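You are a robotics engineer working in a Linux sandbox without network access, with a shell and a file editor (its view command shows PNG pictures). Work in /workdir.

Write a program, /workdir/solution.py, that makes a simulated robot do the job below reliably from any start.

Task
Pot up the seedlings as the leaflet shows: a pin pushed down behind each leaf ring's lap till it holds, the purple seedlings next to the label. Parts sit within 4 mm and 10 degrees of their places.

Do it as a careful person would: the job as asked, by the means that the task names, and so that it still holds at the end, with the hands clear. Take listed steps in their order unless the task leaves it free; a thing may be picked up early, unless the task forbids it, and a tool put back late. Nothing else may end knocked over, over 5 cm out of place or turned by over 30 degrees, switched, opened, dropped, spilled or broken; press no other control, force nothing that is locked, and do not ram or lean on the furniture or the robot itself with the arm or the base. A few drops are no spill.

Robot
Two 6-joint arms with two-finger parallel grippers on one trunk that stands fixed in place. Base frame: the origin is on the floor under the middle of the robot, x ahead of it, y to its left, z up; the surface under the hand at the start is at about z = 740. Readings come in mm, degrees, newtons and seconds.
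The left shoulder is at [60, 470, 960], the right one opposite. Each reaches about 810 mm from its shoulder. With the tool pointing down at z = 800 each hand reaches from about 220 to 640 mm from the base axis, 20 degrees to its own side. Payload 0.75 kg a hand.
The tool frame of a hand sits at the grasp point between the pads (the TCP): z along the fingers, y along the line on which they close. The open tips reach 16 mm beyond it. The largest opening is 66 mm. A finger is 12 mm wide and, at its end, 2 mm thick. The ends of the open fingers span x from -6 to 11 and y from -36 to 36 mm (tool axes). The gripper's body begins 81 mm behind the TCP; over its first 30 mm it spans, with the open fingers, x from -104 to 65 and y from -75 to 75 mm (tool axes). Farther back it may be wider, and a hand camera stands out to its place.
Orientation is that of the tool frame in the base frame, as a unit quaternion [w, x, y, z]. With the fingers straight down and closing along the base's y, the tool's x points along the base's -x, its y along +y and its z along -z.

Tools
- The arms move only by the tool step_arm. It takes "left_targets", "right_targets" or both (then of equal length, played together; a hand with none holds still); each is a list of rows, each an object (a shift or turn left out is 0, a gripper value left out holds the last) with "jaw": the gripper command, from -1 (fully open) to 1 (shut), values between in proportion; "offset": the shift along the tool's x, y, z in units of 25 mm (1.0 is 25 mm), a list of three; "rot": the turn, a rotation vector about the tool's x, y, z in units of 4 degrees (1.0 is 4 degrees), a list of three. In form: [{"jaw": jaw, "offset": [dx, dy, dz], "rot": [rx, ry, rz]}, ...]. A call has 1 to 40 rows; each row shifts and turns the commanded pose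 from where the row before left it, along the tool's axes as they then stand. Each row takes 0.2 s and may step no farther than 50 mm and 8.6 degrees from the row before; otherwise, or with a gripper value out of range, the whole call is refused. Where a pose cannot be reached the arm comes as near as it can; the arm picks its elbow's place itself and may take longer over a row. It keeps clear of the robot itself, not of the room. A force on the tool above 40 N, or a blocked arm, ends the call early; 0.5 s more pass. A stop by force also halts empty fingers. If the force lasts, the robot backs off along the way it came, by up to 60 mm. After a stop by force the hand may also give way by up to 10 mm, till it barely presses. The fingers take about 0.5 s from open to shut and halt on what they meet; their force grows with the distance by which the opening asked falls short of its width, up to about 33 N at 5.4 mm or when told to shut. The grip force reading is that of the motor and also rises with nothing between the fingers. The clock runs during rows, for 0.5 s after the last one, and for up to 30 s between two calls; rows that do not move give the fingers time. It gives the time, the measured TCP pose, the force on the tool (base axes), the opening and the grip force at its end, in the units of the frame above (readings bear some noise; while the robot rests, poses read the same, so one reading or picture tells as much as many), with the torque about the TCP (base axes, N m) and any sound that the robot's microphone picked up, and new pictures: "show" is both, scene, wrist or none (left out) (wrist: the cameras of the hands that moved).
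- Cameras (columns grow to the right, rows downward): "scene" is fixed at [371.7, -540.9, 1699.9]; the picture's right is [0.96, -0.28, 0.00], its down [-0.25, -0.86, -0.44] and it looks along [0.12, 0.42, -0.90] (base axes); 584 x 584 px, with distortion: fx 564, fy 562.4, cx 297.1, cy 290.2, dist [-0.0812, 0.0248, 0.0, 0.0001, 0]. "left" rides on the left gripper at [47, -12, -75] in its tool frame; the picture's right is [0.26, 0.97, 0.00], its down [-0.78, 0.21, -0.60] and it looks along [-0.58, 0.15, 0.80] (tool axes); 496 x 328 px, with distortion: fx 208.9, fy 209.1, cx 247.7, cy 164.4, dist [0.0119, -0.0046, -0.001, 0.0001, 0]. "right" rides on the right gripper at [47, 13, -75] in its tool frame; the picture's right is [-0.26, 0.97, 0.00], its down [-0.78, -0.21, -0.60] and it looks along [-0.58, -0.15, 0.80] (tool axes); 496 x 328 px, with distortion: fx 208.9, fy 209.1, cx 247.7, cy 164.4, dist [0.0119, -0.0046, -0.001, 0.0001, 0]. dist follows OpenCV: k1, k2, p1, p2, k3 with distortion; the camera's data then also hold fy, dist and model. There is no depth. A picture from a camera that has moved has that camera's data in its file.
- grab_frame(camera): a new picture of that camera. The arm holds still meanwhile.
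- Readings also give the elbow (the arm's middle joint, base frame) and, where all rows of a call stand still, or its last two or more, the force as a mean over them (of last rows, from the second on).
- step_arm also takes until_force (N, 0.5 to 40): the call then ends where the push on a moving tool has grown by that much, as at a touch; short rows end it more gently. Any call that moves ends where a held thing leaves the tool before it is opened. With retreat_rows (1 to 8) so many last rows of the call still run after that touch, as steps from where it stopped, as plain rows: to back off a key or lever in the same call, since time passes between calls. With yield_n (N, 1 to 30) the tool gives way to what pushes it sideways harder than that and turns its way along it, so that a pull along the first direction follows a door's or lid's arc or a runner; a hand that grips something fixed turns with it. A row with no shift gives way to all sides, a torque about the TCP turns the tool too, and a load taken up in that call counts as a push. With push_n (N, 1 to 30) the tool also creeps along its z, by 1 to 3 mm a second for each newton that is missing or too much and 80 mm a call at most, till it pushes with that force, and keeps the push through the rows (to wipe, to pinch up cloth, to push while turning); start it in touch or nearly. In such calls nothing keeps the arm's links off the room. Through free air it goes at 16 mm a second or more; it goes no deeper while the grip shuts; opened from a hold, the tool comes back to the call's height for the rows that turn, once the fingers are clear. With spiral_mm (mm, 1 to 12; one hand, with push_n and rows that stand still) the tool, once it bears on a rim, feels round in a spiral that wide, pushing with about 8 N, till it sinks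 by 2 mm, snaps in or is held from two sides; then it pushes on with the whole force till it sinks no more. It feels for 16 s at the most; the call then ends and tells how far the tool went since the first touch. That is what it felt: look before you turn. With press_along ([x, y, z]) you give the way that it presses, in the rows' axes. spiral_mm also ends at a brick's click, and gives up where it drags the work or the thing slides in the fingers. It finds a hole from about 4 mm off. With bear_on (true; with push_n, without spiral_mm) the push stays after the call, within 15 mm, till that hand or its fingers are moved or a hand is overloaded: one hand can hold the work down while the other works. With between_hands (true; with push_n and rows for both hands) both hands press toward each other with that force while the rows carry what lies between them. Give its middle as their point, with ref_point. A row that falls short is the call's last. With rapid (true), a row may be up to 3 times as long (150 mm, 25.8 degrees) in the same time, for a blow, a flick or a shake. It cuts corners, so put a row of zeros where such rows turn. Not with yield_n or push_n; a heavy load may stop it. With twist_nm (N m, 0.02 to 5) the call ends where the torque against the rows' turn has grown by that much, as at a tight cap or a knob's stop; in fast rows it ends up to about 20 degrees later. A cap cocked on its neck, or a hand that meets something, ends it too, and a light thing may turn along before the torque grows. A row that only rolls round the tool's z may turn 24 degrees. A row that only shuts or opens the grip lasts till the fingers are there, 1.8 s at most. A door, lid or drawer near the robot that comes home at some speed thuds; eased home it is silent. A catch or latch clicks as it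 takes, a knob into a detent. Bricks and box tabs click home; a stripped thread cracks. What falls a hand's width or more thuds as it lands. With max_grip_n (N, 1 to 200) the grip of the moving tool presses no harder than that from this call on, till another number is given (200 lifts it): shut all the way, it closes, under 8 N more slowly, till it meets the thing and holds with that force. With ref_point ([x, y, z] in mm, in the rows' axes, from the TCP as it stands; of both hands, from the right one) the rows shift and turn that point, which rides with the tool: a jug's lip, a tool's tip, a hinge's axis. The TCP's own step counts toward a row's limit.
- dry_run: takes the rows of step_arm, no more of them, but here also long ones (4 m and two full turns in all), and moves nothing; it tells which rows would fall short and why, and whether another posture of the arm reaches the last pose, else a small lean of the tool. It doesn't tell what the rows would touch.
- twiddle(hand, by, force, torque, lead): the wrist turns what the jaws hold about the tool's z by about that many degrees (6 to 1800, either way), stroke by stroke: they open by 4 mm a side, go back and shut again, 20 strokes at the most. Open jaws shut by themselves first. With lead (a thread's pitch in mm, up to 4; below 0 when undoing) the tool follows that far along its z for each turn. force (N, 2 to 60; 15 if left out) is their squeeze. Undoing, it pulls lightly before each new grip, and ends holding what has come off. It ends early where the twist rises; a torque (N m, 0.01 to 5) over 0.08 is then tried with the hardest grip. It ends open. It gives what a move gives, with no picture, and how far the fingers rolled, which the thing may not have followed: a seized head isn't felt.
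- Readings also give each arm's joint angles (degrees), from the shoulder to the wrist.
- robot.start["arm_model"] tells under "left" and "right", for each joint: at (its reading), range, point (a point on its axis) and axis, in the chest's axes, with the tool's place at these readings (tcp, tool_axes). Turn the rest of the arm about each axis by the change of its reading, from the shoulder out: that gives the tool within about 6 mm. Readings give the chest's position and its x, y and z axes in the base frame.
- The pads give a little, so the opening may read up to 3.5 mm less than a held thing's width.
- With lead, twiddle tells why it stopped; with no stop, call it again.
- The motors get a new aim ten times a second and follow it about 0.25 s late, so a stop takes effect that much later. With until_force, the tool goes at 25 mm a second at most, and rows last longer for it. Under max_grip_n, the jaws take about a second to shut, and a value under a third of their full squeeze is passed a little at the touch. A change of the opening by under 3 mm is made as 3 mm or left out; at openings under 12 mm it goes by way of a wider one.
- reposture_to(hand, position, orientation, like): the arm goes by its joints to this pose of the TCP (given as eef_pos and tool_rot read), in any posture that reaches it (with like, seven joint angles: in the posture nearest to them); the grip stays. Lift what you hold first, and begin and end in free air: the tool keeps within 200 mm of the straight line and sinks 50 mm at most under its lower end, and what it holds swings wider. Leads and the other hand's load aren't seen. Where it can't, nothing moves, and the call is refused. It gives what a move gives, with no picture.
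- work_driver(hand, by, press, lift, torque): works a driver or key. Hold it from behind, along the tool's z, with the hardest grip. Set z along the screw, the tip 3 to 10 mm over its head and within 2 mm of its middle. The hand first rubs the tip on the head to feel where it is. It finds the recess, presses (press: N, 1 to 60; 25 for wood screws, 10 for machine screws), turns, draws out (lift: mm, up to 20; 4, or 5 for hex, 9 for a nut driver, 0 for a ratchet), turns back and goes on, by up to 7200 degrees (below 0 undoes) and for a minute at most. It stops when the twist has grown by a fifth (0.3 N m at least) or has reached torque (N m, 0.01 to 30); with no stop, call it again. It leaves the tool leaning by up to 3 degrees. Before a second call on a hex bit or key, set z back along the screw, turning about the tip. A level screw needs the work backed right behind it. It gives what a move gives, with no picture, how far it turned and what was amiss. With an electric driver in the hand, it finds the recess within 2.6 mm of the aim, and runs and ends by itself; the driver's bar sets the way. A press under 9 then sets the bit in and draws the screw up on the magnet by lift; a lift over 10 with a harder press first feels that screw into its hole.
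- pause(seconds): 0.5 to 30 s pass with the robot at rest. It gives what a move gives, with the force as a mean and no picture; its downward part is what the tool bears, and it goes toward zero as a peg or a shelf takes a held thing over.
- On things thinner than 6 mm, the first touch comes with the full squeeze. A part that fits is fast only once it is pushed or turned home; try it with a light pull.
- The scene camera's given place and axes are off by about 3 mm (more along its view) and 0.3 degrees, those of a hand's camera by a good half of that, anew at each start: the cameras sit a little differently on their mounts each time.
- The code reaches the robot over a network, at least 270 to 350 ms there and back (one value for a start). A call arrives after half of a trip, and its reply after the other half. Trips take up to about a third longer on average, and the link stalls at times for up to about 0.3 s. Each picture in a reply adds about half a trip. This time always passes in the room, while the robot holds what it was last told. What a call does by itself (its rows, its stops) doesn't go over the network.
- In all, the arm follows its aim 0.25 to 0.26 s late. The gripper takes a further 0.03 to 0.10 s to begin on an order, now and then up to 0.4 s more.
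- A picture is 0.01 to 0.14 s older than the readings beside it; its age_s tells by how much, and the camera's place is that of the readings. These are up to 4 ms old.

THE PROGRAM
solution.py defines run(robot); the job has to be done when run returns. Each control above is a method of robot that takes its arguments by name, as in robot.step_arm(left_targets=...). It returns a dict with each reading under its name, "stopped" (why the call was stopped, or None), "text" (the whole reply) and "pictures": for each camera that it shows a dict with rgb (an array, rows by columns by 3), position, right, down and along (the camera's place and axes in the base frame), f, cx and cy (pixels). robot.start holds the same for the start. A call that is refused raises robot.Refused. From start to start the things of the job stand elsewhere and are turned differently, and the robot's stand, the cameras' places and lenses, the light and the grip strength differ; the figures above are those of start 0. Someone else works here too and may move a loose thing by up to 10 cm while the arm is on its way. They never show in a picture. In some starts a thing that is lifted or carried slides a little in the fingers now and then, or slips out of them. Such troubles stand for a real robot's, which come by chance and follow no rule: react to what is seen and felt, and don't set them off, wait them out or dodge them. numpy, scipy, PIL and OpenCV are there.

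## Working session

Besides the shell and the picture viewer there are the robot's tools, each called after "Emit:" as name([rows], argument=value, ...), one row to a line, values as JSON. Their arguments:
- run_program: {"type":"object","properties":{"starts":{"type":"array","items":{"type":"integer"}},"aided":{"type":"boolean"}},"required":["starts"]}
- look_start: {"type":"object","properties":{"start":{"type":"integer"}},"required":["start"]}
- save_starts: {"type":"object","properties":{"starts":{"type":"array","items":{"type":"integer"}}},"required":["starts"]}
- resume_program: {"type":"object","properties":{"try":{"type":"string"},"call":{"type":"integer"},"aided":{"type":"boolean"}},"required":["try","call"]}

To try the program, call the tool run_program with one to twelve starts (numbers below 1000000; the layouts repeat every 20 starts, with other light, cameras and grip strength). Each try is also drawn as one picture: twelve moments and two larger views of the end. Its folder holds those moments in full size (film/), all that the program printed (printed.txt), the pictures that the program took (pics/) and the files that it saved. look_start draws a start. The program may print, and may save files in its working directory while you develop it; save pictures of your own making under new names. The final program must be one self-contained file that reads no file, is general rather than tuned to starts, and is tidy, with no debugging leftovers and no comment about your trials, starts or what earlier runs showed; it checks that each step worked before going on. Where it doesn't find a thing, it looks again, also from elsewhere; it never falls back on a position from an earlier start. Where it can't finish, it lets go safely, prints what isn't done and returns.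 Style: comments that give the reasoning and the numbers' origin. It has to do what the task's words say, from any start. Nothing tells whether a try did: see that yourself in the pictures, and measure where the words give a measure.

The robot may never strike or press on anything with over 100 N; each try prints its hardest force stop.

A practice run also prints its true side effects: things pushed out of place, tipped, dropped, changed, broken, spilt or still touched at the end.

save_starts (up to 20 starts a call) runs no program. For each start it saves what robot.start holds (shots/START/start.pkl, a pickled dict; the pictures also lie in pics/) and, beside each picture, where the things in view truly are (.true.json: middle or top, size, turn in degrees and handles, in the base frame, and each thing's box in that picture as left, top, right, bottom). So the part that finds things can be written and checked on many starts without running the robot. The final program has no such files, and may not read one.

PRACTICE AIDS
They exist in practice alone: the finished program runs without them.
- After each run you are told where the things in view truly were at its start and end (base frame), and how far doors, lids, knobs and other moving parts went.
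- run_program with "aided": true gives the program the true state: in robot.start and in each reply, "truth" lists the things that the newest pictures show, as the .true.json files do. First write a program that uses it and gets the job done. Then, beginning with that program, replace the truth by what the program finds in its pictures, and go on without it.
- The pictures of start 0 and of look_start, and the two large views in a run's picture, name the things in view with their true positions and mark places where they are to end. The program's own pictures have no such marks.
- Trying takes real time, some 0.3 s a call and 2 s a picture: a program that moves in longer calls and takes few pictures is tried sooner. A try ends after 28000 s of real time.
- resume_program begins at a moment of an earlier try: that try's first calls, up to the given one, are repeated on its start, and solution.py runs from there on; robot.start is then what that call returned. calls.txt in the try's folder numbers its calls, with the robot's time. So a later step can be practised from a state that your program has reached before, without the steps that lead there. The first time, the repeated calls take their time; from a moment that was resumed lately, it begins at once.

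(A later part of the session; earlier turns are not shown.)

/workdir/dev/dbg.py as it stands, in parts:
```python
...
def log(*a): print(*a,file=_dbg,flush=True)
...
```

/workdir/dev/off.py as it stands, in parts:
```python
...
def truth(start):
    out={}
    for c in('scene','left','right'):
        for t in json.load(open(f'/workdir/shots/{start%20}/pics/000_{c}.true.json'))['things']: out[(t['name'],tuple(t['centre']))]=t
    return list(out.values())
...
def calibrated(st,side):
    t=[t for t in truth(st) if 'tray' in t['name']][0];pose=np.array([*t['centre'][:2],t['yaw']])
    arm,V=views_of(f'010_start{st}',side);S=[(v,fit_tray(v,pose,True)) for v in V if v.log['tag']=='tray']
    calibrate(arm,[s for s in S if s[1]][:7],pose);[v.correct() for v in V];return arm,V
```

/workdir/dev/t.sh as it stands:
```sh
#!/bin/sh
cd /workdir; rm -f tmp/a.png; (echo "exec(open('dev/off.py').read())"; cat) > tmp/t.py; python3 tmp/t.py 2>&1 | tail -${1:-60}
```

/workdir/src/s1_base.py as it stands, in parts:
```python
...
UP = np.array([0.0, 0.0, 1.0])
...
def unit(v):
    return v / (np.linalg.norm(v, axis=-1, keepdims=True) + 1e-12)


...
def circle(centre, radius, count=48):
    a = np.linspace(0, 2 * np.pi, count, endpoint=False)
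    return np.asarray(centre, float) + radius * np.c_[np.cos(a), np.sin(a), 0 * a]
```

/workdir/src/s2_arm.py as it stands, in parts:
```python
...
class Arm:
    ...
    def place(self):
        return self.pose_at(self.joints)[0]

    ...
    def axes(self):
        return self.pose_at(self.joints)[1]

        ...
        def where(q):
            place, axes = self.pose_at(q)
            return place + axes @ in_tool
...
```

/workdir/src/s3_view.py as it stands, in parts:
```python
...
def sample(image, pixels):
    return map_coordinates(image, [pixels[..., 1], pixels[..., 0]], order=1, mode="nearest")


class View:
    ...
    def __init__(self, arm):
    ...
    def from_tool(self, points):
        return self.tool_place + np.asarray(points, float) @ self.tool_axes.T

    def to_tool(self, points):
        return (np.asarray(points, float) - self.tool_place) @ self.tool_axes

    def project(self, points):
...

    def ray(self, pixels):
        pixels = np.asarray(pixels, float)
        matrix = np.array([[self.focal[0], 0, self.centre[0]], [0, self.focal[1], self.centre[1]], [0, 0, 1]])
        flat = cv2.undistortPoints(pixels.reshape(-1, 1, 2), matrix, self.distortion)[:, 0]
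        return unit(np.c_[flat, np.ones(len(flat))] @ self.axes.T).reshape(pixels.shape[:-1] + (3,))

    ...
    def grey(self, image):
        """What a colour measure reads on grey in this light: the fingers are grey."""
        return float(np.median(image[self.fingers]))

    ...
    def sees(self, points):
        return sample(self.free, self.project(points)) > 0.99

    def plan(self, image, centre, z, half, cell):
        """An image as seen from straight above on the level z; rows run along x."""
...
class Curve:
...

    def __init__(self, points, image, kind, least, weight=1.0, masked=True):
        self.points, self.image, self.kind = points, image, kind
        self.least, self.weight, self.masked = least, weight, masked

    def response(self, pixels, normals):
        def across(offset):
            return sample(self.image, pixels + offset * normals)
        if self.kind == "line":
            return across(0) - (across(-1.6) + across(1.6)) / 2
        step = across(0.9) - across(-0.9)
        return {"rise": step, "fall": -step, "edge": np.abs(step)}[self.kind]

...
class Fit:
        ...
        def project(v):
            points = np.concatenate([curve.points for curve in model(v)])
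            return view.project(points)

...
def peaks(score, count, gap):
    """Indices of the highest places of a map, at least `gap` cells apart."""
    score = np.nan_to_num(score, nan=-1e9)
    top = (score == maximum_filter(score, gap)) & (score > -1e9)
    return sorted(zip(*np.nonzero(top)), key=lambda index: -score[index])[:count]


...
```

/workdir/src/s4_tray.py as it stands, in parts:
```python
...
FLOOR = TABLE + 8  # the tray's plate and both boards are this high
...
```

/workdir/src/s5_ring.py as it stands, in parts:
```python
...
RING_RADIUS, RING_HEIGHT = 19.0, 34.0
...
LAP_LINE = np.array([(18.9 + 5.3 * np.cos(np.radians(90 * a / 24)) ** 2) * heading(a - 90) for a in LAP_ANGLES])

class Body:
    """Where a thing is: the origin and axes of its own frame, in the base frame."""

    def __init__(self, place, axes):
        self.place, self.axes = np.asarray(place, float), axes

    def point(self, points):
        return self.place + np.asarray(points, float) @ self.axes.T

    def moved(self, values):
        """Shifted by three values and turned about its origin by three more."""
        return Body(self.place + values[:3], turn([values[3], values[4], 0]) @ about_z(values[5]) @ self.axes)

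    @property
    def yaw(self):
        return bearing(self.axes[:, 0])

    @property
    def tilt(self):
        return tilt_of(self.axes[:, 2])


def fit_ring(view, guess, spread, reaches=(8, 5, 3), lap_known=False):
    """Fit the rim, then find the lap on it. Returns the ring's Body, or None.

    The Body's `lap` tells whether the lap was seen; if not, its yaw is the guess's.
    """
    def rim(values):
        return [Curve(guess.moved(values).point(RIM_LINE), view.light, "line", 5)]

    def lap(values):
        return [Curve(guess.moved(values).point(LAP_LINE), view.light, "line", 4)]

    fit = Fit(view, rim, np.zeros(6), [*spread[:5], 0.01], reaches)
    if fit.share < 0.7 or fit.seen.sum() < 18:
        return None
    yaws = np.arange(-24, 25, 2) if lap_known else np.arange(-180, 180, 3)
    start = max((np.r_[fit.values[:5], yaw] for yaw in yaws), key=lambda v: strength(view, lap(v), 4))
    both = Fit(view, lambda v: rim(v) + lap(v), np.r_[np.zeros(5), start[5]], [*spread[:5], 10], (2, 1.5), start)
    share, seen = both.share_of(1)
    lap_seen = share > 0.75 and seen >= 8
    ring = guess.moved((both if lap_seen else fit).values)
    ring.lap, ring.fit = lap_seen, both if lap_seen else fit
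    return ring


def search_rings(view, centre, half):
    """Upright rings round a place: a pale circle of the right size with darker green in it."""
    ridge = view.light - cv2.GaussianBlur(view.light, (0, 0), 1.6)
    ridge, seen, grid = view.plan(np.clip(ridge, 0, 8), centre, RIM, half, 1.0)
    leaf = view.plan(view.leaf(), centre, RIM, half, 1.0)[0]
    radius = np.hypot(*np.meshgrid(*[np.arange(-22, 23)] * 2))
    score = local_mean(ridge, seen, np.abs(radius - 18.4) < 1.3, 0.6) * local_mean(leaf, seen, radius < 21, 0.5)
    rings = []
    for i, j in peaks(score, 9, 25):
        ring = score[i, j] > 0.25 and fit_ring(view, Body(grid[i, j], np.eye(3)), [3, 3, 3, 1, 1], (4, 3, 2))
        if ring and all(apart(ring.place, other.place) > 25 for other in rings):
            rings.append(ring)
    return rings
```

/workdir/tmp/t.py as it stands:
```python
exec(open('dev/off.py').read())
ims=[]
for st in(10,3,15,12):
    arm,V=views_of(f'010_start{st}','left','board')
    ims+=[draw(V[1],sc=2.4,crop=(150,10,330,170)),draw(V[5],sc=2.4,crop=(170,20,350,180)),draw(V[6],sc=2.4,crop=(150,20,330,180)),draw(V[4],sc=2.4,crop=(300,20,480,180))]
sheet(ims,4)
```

View /workdir/tmp/a.png

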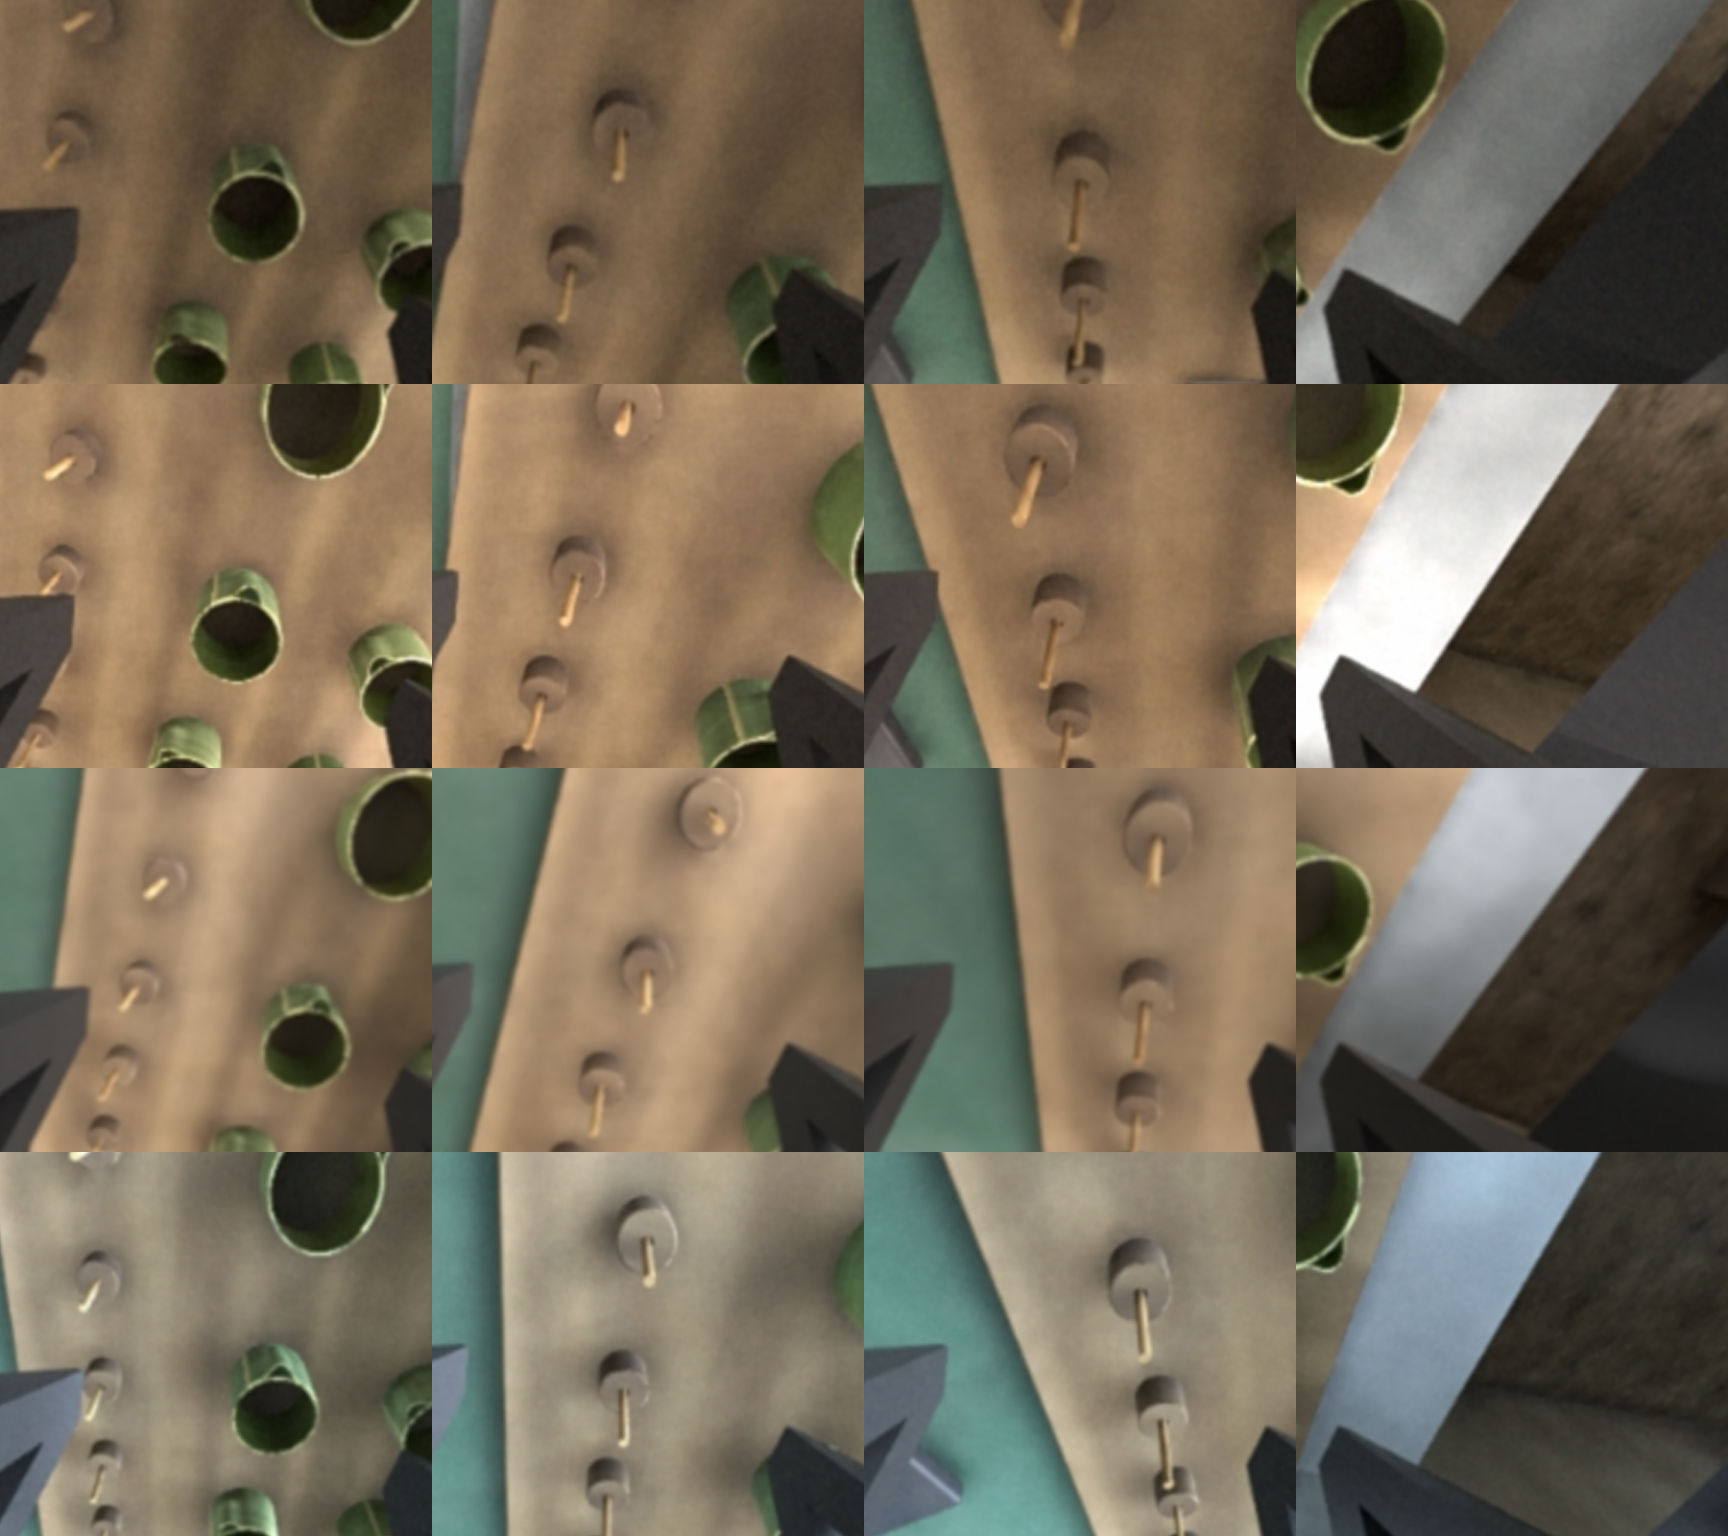

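```bash
cd /workdir && python3 - <<'E'
s=open('src/s5_ring.py').read()
a=s.index("class Body:");b=s.index("def fit_ring")
body=s[a:b];s=s[:a]+s[b:]
s=s.replace('''def search_rings''','''def ring_hull(ring):
    return ring.point(np.r_[circle((0, 0, 0), 20, 16), circle((0, 0, -RING_HEIGHT), 20, 16), LAP_LINE])


def search_rings''')
open('src/s5_ring.py','w').write(s)
body=body.replace('''    @property
    def yaw''','''    def in_hand(self, view):
        """The same body in the frame of the hand that took the picture."""
        return Body(view.to_tool(self.place), view.tool_axes.T @ self.axes)

    def carried(self, view):
        """A body that is given in the hand's frame, in the base frame."""
        return Body(view.from_tool(self.place), view.tool_axes @ self.axes)

    @property
    def yaw''')
open('src/s1_base.py','a').write(body)
s=open('src/s3_view.py').read()
s=s.replace('''    def __init__(self, points, image, kind, least, weight=1.0, masked=True):''','''    def __init__(self, points, image, kind, least, weight=1.0, masked=True, half_width=1.6):''')
s=s.replace("self.least, self.weight, self.masked = least, weight, masked","self.least, self.weight, self.masked, self.half_width = least, weight, masked, half_width")
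s=s.replace("(across(-1.6) + across(1.6)) / 2","(across(-self.half_width) + across(self.half_width)) / 2")
s=s.replace('''    def ray(self, pixels):''','''    def pixels_per_mm(self, point):
        return self.focal[0] / max((point - self.eye) @ self.axes[:, 2], 1.0)

    def read(self, image, points):
        return sample(image, self.project(points))

    def ray(self, pixels):''')
s=s.replace("return sample(self.free, self.project(points)) > 0.99","return self.read(self.free, points) > 0.99")
open('src/s3_view.py','w').write(s)
E
cat > src/s6_pin.py <<'E'
# ---------------------------------------------------------------------------
# Pins. A pin's frame lies at its upper end, z up along it.
# ---------------------------------------------------------------------------
PIN_LENGTH = 40.0
PIN_POINT = np.array([0.0, 0.0, -PIN_LENGTH])
PIN_SHOWS = 24.0  # this much of a pin stands out of its holder


def straw(view):
    """High where the picture is pale and warm, as the pins are against all they stand before."""
    return view.warmth + 0.4 * view.light


def streak(view, image, points, along):
    """By how much the image is higher at points than on both sides of a pin lying `along`."""
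    side = 3.2 * unit(np.cross(along, points - view.eye))
    return view.read(image, points) - np.maximum(view.read(image, points + side), view.read(image, points - side))


def search_pins(view, centre, half):
    """Pins that stand in their holders: pale upright lines that end at the right height."""
    image, top = straw(view), FLOOR + PIN_LENGTH
    grid = view.plan(image, centre, top, half, 1.0)[2]
    shaft = np.array([streak(view, image, grid - d * UP, UP) for d in np.linspace(1, PIN_SHOWS - 2, 8)])
    beyond = np.array([streak(view, image, grid + d * UP, UP) for d in (4, 8, -PIN_SHOWS - 7)])
    score = np.sort(np.minimum(shaft, 15), 0)[1:].mean(0) - np.clip(beyond, 0, 15).mean(0)
    # Straight under the camera a pin is only a dot, and far off it is too thin.
    distance = np.linalg.norm(grid - view.eye, axis=-1)
    usable = view.sees(grid) & view.sees(grid - PIN_SHOWS * UP) & (distance < 260)
    usable &= np.linalg.norm((grid - view.eye)[..., :2], axis=-1) > 0.2 * distance
    wood = view.plan(view.warmth - view.grey(view.warmth), centre, FLOOR, half, 1.0)[0] > 10
    usable &= cv2.blur(wood.astype(np.float32), (25, 25)) > 0.7
    found = []
    for index in peaks(np.where(usable & (score > 4), score, np.nan), 12, 21):
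        pin = Body(grid[index], np.eye(3))
        pin.score = score[index]
        found.append(pin)
    return found


E
dev/t.sh <<'E'
ims=[]
for st in(10,3,15,12):
    arm,V=calibrated(st,'left');T=[t for t in truth(st) if 'ring' in t['name']]
    P=np.array(list({tuple(t['centre']) for v in V for t in v.log['reply']['truth'] if 'pin' in t['name']}));print(st,P[P[:,0].argsort()][:,:2].tolist())
    for i,v in enumerate([v for v in V if v.log['tag']=='board']):
        R=sorted(search_pins(v,(430,300),200),key=lambda p:p.place[0])
        print('  ',i,[(*p.place[:2].astype(int).tolist(),round(float(p.score))) for p in R])
E
```

```text
10 [[311.0, 232.0], [355.0, 227.0], [399.0, 222.0], [443.0, 217.0], [486.0, 212.0]]
   0 [(267, 374, 12), (279, 293, 6), (288, 373, 12), (306, 232, 13), (346, 368, 4), (348, 285, 13), (351, 321, 11), (363, 362, 6)]
   1 [(263, 389, 15), (269, 370, 15), (291, 314, 13), (299, 388, 8), (310, 228, 10), (337, 290, 12), (344, 319, 15), (345, 363, 10), (348, 392, 8), (351, 225, 12), (418, 360, 15), (442, 276, 7)]
   2 [(263, 383, 14), (345, 387, 14), (346, 365, 14), (352, 322, 12), (362, 359, 13), (419, 360, 15), (421, 280, 13), (434, 343, 11), (436, 276, 13), (451, 353, 15), (452, 354, 15), (453, 354, 15)]
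   3 [(309, 232, 15), (309, 233, 15), (336, 302, 14), (338, 313, 15), (366, 318, 15), (378, 371, 9), (419, 367, 15), (420, 367, 15), (426, 280, 9), (441, 391, 15), (446, 354, 14), (505, 361, 12)]
   4 [(260, 331, 11), (264, 294, 11), (266, 378, 12), (277, 329, 15), (280, 295, 14), (287, 322, 15), (344, 386, 13), (346, 366, 12), (348, 321, 14), (363, 360, 11), (419, 363, 15), (456, 357, 8)]
   5 [(254, 312, 9), (291, 311, 12), (305, 198, 7), (309, 229, 14), (319, 197, 7), (343, 194, 9), (350, 225, 15), (351, 225, 15), (352, 225, 15), (353, 225, 15), (358, 192, 7), (423, 307, 7)]
   6 [(353, 224, 11), (371, 295, 11), (395, 222, 11), (415, 351, 15), (415, 353, 15), (416, 352, 15), (416, 354, 15), (417, 353, 15), (417, 354, 15), (417, 355, 15), (418, 355, 15), (418, 357, 15)]
   7 [(298, 392, 9), (341, 290, 14), (344, 318, 13), (344, 364, 11), (347, 392, 11), (350, 227, 15), (350, 228, 15), (351, 227, 15), (415, 360, 15), (418, 381, 7), (429, 278, 8), (530, 373, 13)]
3 [[311.0, 230.0], [355.0, 226.0], [399.0, 223.0], [443.0, 219.0], [486.0, 215.0]]
   0 [(307, 382, 6), (308, 291, 8), (328, 323, 8), (340, 375, 8), (381, 296, 4), (391, 319, 6), (391, 366, 5)]
   1 [(307, 381, 13), (313, 366, 15), (337, 305, 10), (356, 227, 12), (383, 287, 11), (385, 377, 8), (389, 360, 10), (392, 390, 7), (394, 318, 13), (403, 280, 9), (461, 359, 15), (484, 275, 11)]
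   2 [(309, 375, 15), (344, 386, 6), (386, 375, 4), (390, 359, 11), (392, 315, 10), (423, 366, 8), (453, 341, 4), (462, 359, 15), (467, 309, 9), (473, 384, 5), (478, 276, 11), (495, 375, 5)]
   3 [(357, 229, 14), (384, 296, 13), (406, 397, 8), (413, 359, 12), (414, 314, 9), (465, 366, 15), (467, 366, 15), (473, 279, 11), (485, 220, 11), (489, 352, 11), (495, 308, 10), (553, 362, 10)]
   4 [(303, 374, 9), (307, 325, 13), (316, 364, 6), (331, 320, 9), (345, 388, 7), (391, 359, 11), (392, 315, 10), (404, 319, 9), (423, 366, 6), (463, 359, 15), (463, 360, 15), (496, 352, 7)]
   5 [(311, 353, 15), (311, 358, 15), (311, 359, 15), (311, 360, 15), (311, 361, 15), (312, 358, 15), (312, 359, 15), (312, 360, 15), (376, 281, 15), (377, 282, 15), (395, 223, 15), (396, 222, 15)]
   6 [(398, 222, 15), (411, 285, 12), (442, 219, 14), (458, 350, 15), (458, 351, 15), (458, 352, 15), (459, 351, 15), (459, 352, 15), (459, 353, 15), (461, 355, 15), (462, 354, 15), (462, 374, 11)]
   7 [(381, 295, 11), (398, 357, 12), (404, 319, 11), (417, 362, 9), (456, 359, 15), (456, 360, 15), (457, 359, 15), (457, 360, 15), (458, 361, 15), (466, 311, 8), (481, 347, 8), (571, 373, 12)]
15 [[323.0, 272.0], [367.0, 272.0], [411.0, 271.0], [455.0, 271.0], [499.0, 271.0], [543.0, 271.0]]
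   0 [(305, 436, 14), (305, 419, 13), (319, 275, 11), (333, 412, 8), (340, 425, 10), (389, 336, 4), (393, 364, 7)]
   1 [(302, 351, 13), (304, 427, 15), (310, 335, 14), (312, 407, 15), (337, 340, 15), (340, 354, 11), (367, 270, 10), (387, 333, 15), (389, 437, 12), (391, 363, 15), (408, 273, 14), (452, 272, 11)]
   2 [(305, 420, 12), (313, 409, 11), (337, 436, 14), (386, 432, 15), (392, 364, 15), (401, 331, 11), (405, 403, 14), (414, 334, 10), (421, 421, 12), (463, 413, 15), (473, 332, 8), (537, 273, 10)]
   3 [(365, 275, 15), (366, 273, 15), (366, 274, 15), (386, 348, 15), (389, 360, 15), (414, 365, 12), (422, 424, 15), (422, 353, 10), (464, 418, 15), (479, 444, 15), (480, 444, 15), (496, 273, 14)]
   4 [(306, 368, 6), (307, 415, 13), (317, 331, 7), (325, 367, 14), (336, 437, 8), (386, 430, 15), (388, 415, 11), (389, 361, 14), (403, 396, 4), (418, 337, 10), (483, 367, 12)]
   5 [(303, 350, 13), (313, 394, 14), (340, 348, 13), (341, 434, 7), (354, 237, 9), (363, 271, 14), (371, 237, 10), (407, 271, 14), (453, 271, 9), (460, 335, 8), (488, 270, 8), (547, 271, 8)]
   6 [(409, 271, 14), (421, 342, 13), (451, 272, 13), (461, 405, 15), (496, 272, 13), (551, 271, 9)]
   7 [(338, 432, 14), (387, 433, 15), (388, 359, 13), (396, 333, 13), (399, 367, 13), (407, 273, 15), (408, 274, 15), (459, 412, 15), (459, 413, 15), (460, 412, 15), (460, 413, 15), (466, 362, 12)]
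12 [[371.0, 315.0], [415.0, 315.0], [459.0, 316.0], [503.0, 316.0], [547.0, 316.0], [591.0, 317.0]]
   0 [(350, 472, 13), (356, 453, 10), (357, 484, 13), (366, 374, 10), (371, 315, 11), (372, 451, 7), (378, 408, 10), (389, 470, 4), (427, 395, 6)]
   1 [(350, 470, 15), (357, 448, 15), (372, 314, 10), (377, 375, 12), (385, 463, 11), (414, 314, 10), (435, 377, 13), (436, 481, 9), (443, 409, 14), (457, 316, 14), (500, 317, 11), (511, 403, 10)]
   2 [(352, 462, 15), (386, 468, 6), (433, 396, 13), (436, 480, 13), (443, 409, 13), (456, 374, 9), (465, 458, 10), (506, 456, 15), (541, 319, 15), (542, 318, 15), (543, 318, 15), (544, 318, 15)]
   3 [(374, 320, 9), (436, 390, 13), (455, 451, 8), (459, 410, 15), (502, 318, 14), (511, 462, 15), (526, 379, 8), (528, 488, 15), (537, 453, 13), (540, 411, 11), (545, 319, 10), (582, 324, 9)]
   4 [(348, 401, 4), (353, 460, 15), (359, 376, 8), (384, 403, 11), (387, 469, 6), (435, 477, 15), (437, 402, 15), (516, 406, 7), (532, 412, 12)]
   5 [(350, 390, 8), (356, 436, 15), (369, 282, 9), (370, 315, 14), (386, 385, 11), (397, 283, 8), (411, 283, 8), (413, 315, 15), (457, 316, 15), (504, 317, 11), (506, 381, 8), (542, 317, 14)]
   6 [(455, 316, 15), (457, 316, 15), (466, 381, 7), (491, 434, 10), (494, 317, 11), (507, 381, 6), (509, 397, 9), (511, 316, 9), (536, 317, 10), (592, 317, 13)]
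   7 [(387, 470, 9), (413, 318, 14), (435, 379, 11), (438, 483, 8), (448, 410, 15), (452, 374, 11), (501, 456, 15), (502, 456, 15), (503, 456, 15), (507, 386, 7), (510, 407, 7), (583, 320, 14)]
```

```bash
cd /workdir; ls; ls src dev runs; wc -l src/*; cat src/s1_base.py src/s2_arm.py
```

```text
__pycache__
dev
pics
runs
shots
solution.py
src
start0
tmp
dev:
dbg.py
e1.py
e2.py
e3.py
e4.py
e5.py
e6.py
e7.py
kin.py
last.sh
lib0.py
mk.sh
mont.py
off.py
t.sh
vis0.py

runs:
003_start0
004_start10
005_start10
006_start10
007_start0
008_start10
009_start0
010_start10
010_start12
010_start15
010_start3
011_start7
011_start8
012_start7
012_start8

src:
s1_base.py
s2_arm.py
s3_view.py
s4_tray.py
s5_ring.py
s6_pin.py
s8_job.py
  115 src/s1_base.py
  237 src/s2_arm.py
  264 src/s3_view.py
  128 src/s4_tray.py
   54 src/s5_ring.py
   40 src/s6_pin.py
  147 src/s8_job.py
  985 total
import itertools

import cv2
import numpy as np
from scipy.ndimage import map_coordinates, maximum_filter
from scipy.optimize import least_squares

# ---------------------------------------------------------------------------
# Small geometry helpers. Lengths are in mm and angles in degrees throughout.
# ---------------------------------------------------------------------------
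UP = np.array([0.0, 0.0, 1.0])
DOWN = np.diag([-1.0, 1.0, -1.0])  # fingers straight down, camera on the robot's side


class Trouble(Exception):
    """A step did not work out; the text says what was seen or felt."""


def turn(vector):
    """Rotation matrix of a rotation vector."""
    return cv2.Rodrigues(np.radians(np.asarray(vector, float)))[0]


def turn_of(matrix):
    """Rotation vector of a rotation matrix."""
    return np.degrees(cv2.Rodrigues(np.ascontiguousarray(matrix))[0].ravel())


def about_z(angle):
    return turn([0, 0, angle])


def about_y(angle):
    return turn([0, angle, 0])


def wrap(angle, period=360.0):
    return (angle + period / 2) % period - period / 2


def unit(v):
    return v / (np.linalg.norm(v, axis=-1, keepdims=True) + 1e-12)


def bearing(v):
    return np.degrees(np.arctan2(v[1], v[0]))


def heading(angle):
    return about_z(angle)[:, 0]


def at(xy, z):
    return np.array([xy[0], xy[1], z], float)


def apart(a, b):
    """Distance as seen from above."""
    return float(np.hypot(a[0] - b[0], a[1] - b[1]))


def tilt_of(axis):
    return float(np.degrees(np.arccos(np.clip(unit(axis)[2], -1, 1))))


def attitude(yaw, lean=0.0):
    """Tool axes with level jaws, facing `yaw`, the tips leaning that way by `lean`."""
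    return about_z(yaw) @ about_y(-lean) @ DOWN


def placed(points, pose):
    """Points of a thing's own frame in the base frame; pose is (x, y, yaw)."""
    return np.asarray(points, float) @ about_z(pose[2]).T + at(pose, 0)


def line(a, b, count):
    """Points on a line, without its ends (corners blur in a picture)."""
    return np.linspace(np.asarray(a, float), np.asarray(b, float), count + 2)[1:-1]


def circle(centre, radius, count=48):
    a = np.linspace(0, 2 * np.pi, count, endpoint=False)
    return np.asarray(centre, float) + radius * np.c_[np.cos(a), np.sin(a), 0 * a]


class Body:
    """Where a thing is: the origin and axes of its own frame, in the base frame."""

    def __init__(self, place, axes):
        self.place, self.axes = np.asarray(place, float), axes

    def point(self, points):
        return self.place + np.asarray(points, float) @ self.axes.T

    def moved(self, values):
        """Shifted by three values and turned about its origin by three more."""
        return Body(self.place + values[:3], turn([values[3], values[4], 0]) @ about_z(values[5]) @ self.axes)

    def in_hand(self, view):
        """The same body in the frame of the hand that took the picture."""
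        return Body(view.to_tool(self.place), view.tool_axes.T @ self.axes)

    def carried(self, view):
        """A body that is given in the hand's frame, in the base frame."""
        return Body(view.from_tool(self.place), view.tool_axes @ self.axes)

    @property
    def yaw(self):
        return bearing(self.axes[:, 0])

    @property
    def tilt(self):
        return tilt_of(self.axes[:, 2])


# ---------------------------------------------------------------------------
# The arms
# ---------------------------------------------------------------------------
OPEN = 66.0  # largest opening
TIP = np.array([4.0, 0.0, 15.0])  # middle of the fingers' ends in the tool frame

# Friction leaves each joint (base, shoulder, elbow, forearm, wrist, roll) short of its
# command. First values for the middle and half width of that band, from small test
# steps; both are refined from the readings while the arm works.
BAND_MIDDLE = np.array([0.0, -0.45, 0.0, 0.0, -0.07, 0.0])
BAND_HALF = np.array([0.27, 0.75, 0.6, 0.25, 0.18, 0.25])
SMALLEST_STEP = np.array([0.04, 0.04, 0.08, 0.04, 0.03, 0.1])  # under 0.5 mm at the tool
EASY_REACH = 580.0  # of the wrist from the shoulder, with the elbow still bent by 30 degrees


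def eased(rows):
    """Shares of a way for each row, slower at both ends."""
    t = np.linspace(0, 1, int(1.2 * rows) + 2)[1:]
    return t - np.sin(2 * np.pi * t) / (4 * np.pi)


class Arm:
    """One arm: kinematics, moves that make up for the joints' friction, pictures.

    Poses given to and returned by its methods are true ones: the motors' readings
    corrected by `error` (an offset for each joint and a shift), which `calibrate`
    finds from pictures of the tray.
    """

    def __init__(self, robot, side):
        self.robot, self.side = robot, side
        model = robot.start["arm_model"][side]
        points = np.array(model["point"])
        self.shoulder = points[1] + robot.start["chest position"]
        self.upper = np.linalg.norm(points[3] - points[1])
        self.fore = np.linalg.norm(points[5] - points[3])
        self.hand = np.linalg.norm(model["tcp"] - points[5])
        self.error = np.zeros(9)
        self.middle, self.half = BAND_MIDDLE.copy(), BAND_HALF.copy()
        self.way = np.zeros(6)  # the side of its band on which each joint rests
        self.opening = OPEN
        self.read(robot.start)
        self.command = self.joints.copy()
        picture, (place, axes) = robot.start["pictures"][side], self.forward(self.joints)
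        self.mount_axes = axes.T @ camera_axes(picture)
        self.mount = axes.T @ (picture["position"] - place)

    # -- kinematics: a base turn, two links and a wrist whose three axes meet --

    def forward(self, q):
        a, b = np.radians([q[1], q[1] + q[2]])
        out = self.upper * np.sin(a) + self.fore * np.sin(b)
        high = self.upper * np.cos(a) + self.fore * np.cos(b)
        axes = about_z(q[0]) @ about_y(q[1] + q[2]) @ about_z(q[3]) @ about_y(q[4]) @ about_z(q[5])
        return self.shoulder + out * heading(q[0]) + high * UP + self.hand * axes[:, 2], axes

    def inverse(self, place, axes):
        wrist = place - self.hand * axes[:, 2] - self.shoulder
        cosine = (wrist @ wrist - self.upper ** 2 - self.fore ** 2) / (2 * self.upper * self.fore)
        bend = np.arccos(np.clip(cosine, -1, 1))
        lift = np.arctan2(np.hypot(*wrist[:2]), wrist[2]) - np.arctan2(
            self.fore * np.sin(bend), self.upper + self.fore * np.cos(bend))
        m = (about_z(bearing(wrist)) @ about_y(np.degrees(lift + bend))).T @ axes
        return np.r_[bearing(wrist), np.degrees([
            lift, bend, np.arctan2(m[1, 2], m[0, 2]), np.arccos(np.clip(m[2, 2], -1, 1)),
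            np.arctan2(m[2, 1], -m[2, 0])])]

    def slack(self, place, axes):
        """Degrees left before the arm is too stretched, folded or twisted to work well.

        The shoulder ends at 81 degrees from upright and the roll at 175; a straight
        elbow or wrist is singular.
        """
        q = self.joints_for(place, axes)
        return min(77 - q[1], (q[2] - 24) / 2, 150 - q[2], (q[4] - 18) / 2, 118 - q[4],
                   (75 - abs(q[3])) / 2, (165 - abs(q[5])) / 2)

    # -- readings --

    def read(self, reply):
        self.reply = reply
        w, *v = unit(np.array(reply[self.side + "_tool_rot"]))
        axes = turn(unit(np.array(v)) * 2 * np.degrees(np.arctan2(np.linalg.norm(v), w)))
        self.joints = self.inverse(np.array(reply[self.side + "_eef_pos"]), axes)
        self.width = reply[self.side + "_width"]
        self.force = np.array(reply[self.side + "_force"], float)

    def pose_at(self, joints, error=None):
        error = self.error if error is None else error
        place, axes = self.forward(joints + error[:6])
        return place + error[6:], axes

    def joints_for(self, place, axes):
        return self.inverse(place - self.error[6:], axes) - self.error[:6]

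    @property
    def place(self):
        return self.pose_at(self.joints)[0]

    @property
    def axes(self):
        return self.pose_at(self.joints)[1]

    def point(self, in_tool):
        return self.place + self.axes @ in_tool

    # -- moving --

    def send(self, commands, look=False, **options):
        """Play joint commands as rows of step_arm. Returns the picture, if asked for."""
        rows, (place, axes) = [], self.forward(self.command)
        jaw = float(np.clip(1 - 2 * self.opening / OPEN, -1, 1))
        for q in commands:
            next_place, next_axes = self.forward(q)
            shift, spin = next_place - place, turn_of(axes.T @ next_axes)
            parts = int(max(np.linalg.norm(shift) / 48, np.linalg.norm(spin) / 8.3)) + 1
            for _ in range(parts):
                rows.append({"jaw": jaw, "offset": (axes.T @ shift / parts / 25).tolist(),
                             "rot": (spin / parts / 4).tolist()})
                axes = axes @ turn(spin / parts)
            place, axes = next_place, next_axes
        self.command = np.array(commands[-1], float)
        while rows:
            now, rows = rows[:40], rows[40:]
            shown = {"show": "wrist"} if look and not rows else {}
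            self.read(self.robot.step_arm(**{self.side + "_targets": now}, **shown, **options))
            if self.reply["stopped"] or "out of reach" in self.reply["text"]:
                # The rest of the rows was dropped, and the arm is now told to stay where it is.
                self.command, self.way = self.joints.copy(), np.zeros(6)
                raise Trouble(f"the {self.side} arm stopped: {self.reply['stopped'] or 'out of reach'}")
        return View(self) if look else None

    def follow(self, path, look=False, free=True):
        """Lead the joints along a path, each command set ahead by the joint's friction.

        Unless the hand may bear on something (`free` false), the lag that is left at the
        end teaches where the band lies.
        """
        commands, command, last = [], self.command.copy(), self.joints.copy()
        start, was = self.joints.copy(), self.way.copy()
        for q in path:
            moves = np.abs(q - last) > SMALLEST_STEP
            self.way = np.where(moves, np.sign(q - last), self.way)
            last = np.where(moves, q, last)
            command = np.where(moves, q + self.middle + self.way * self.half, command)
            commands.append(command)
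        view = self.send(commands + [command] * (2 if look else 1), look)
        if free:
            short = np.clip(last - self.joints, -0.5, 0.5) * (last != start)
            reversed_ = (self.way * was < 0) & (np.abs(last - start) < 5)
            self.middle += short * np.where(reversed_, 0.35, 0.7)
            self.half = np.clip(self.half + 0.3 * short * self.way * reversed_,
                                0.5 * BAND_HALF, 2.5 * BAND_HALF)
        return view

    def straight(self, start, end, step):
        """Joint angles along a straight line between two poses, at about `step` mm a row."""
        spin = turn_of(end[1] @ start[1].T)
        rows = max(np.linalg.norm(end[0] - start[0]) / step, np.linalg.norm(spin) / min(5.0, step / 2))
        return [self.joints_for(start[0] + s * (end[0] - start[0]), turn(s * spin) @ start[1]) for s in eased(rows)]

    def move(self, place, axes=None, step=15.0, look=False, free=True):
        end = place, self.axes if axes is None else axes
        return self.follow(self.straight((self.place, self.axes), end, step), look, free)

    def within_reach(self, place, axes):
        """The place, drawn toward the shoulder as far as the arm needs it."""
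        back = unit(at(self.shoulder - place, 0))
        return next((place + d * back for d in range(0, 300, 4) if self.joints_for(place + d * back, axes)[2] > 20), place)

    def travel(self, place, axes, height, look=False):
        """Up to `height`, across and down again.

        Across it goes joint by joint, which never winds the wrist past its stop and bows
        upward, not downward.
        """
        stops = [(self.place, self.axes)]
        for p, a in stops[0], (place, axes):
            stops.append((self.within_reach(at(p, max(height, p[2])), a), a))
        first, last = (self.joints_for(*stop) for stop in stops[1:])
        rows = max(np.linalg.norm(stops[2][0] - stops[1][0]) / 30, np.abs(last - first).max() / 6)
        return self.follow(self.straight(*stops[:2], 20) + [first + s * (last - first) for s in eased(rows)]
                           + self.straight(stops[2], (place, axes), 15), look)

    def lean_for(self, points, facing):
        """The least lean with which the tool reaches points near the table, facing that way."""
        offset = (np.asarray(points) - self.shoulder)[..., :2]
        along = offset @ heading(facing)[:2]
        room = along ** 2 - (offset ** 2).sum(-1) + EASY_REACH ** 2
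        needed = np.where(room > 0, along - np.sqrt(np.abs(room)), np.inf)
        return np.degrees(np.arcsin(np.clip(needed / self.hand, 0, 1)))

    def facing(self, point):
        return bearing(point - self.shoulder)

    def jacobian(self, in_tool):
        """Shift of a point of the tool per degree of each joint."""
        def where(q):
            place, axes = self.pose_at(q)
            return place + axes @ in_tool
        return np.array([(where(self.joints + d) - where(self.joints)) / 0.01 for d in np.eye(6) * 0.01]).T

    def nudge(self, shift, in_tool, look=False, free=True):
        """Shift a point of the tool by a millimetre or two.

        The big joints stick and slip in steps of 1 to 2 mm, the wrist's in steps of a
        third of that. So the wrist does all sideways work and the shoulder the height.
        """
        used, rows = ([1, 3, 4], 3) if abs(shift[2]) > 0.6 else ([3, 4], 2)
        change = np.zeros(6)
        change[used] = np.linalg.solve(self.jacobian(in_tool)[:rows, used], shift[:rows])
        return self.follow([self.joints + change / 2, self.joints + change], look, free)

    def trim(self, in_tool, target, within=0.7):
        """Take out what friction has left of a move, going by the readings."""
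        for _ in range(4):
            miss = target - self.point(in_tool)
            if np.linalg.norm(miss * [1, 1, 0.5]) < within:
                break
            if np.linalg.norm(miss) < 4:
                self.nudge(miss, in_tool)
            else:
                self.move(self.place + miss, step=3.0)

    def bring(self, in_tool, target, axes, within=0.7, step=10.0):
        """Bring a point of the tool to a target."""
        self.move(target - axes @ in_tool, axes, step)
        self.trim(in_tool, target, within)

    def jaws(self, opening, force=200, rows=4, look=False):
        self.opening = opening
        return self.send([self.command] * rows, look, max_grip_n=force)

    def look(self):
        return self.send([self.command], look=True)
```

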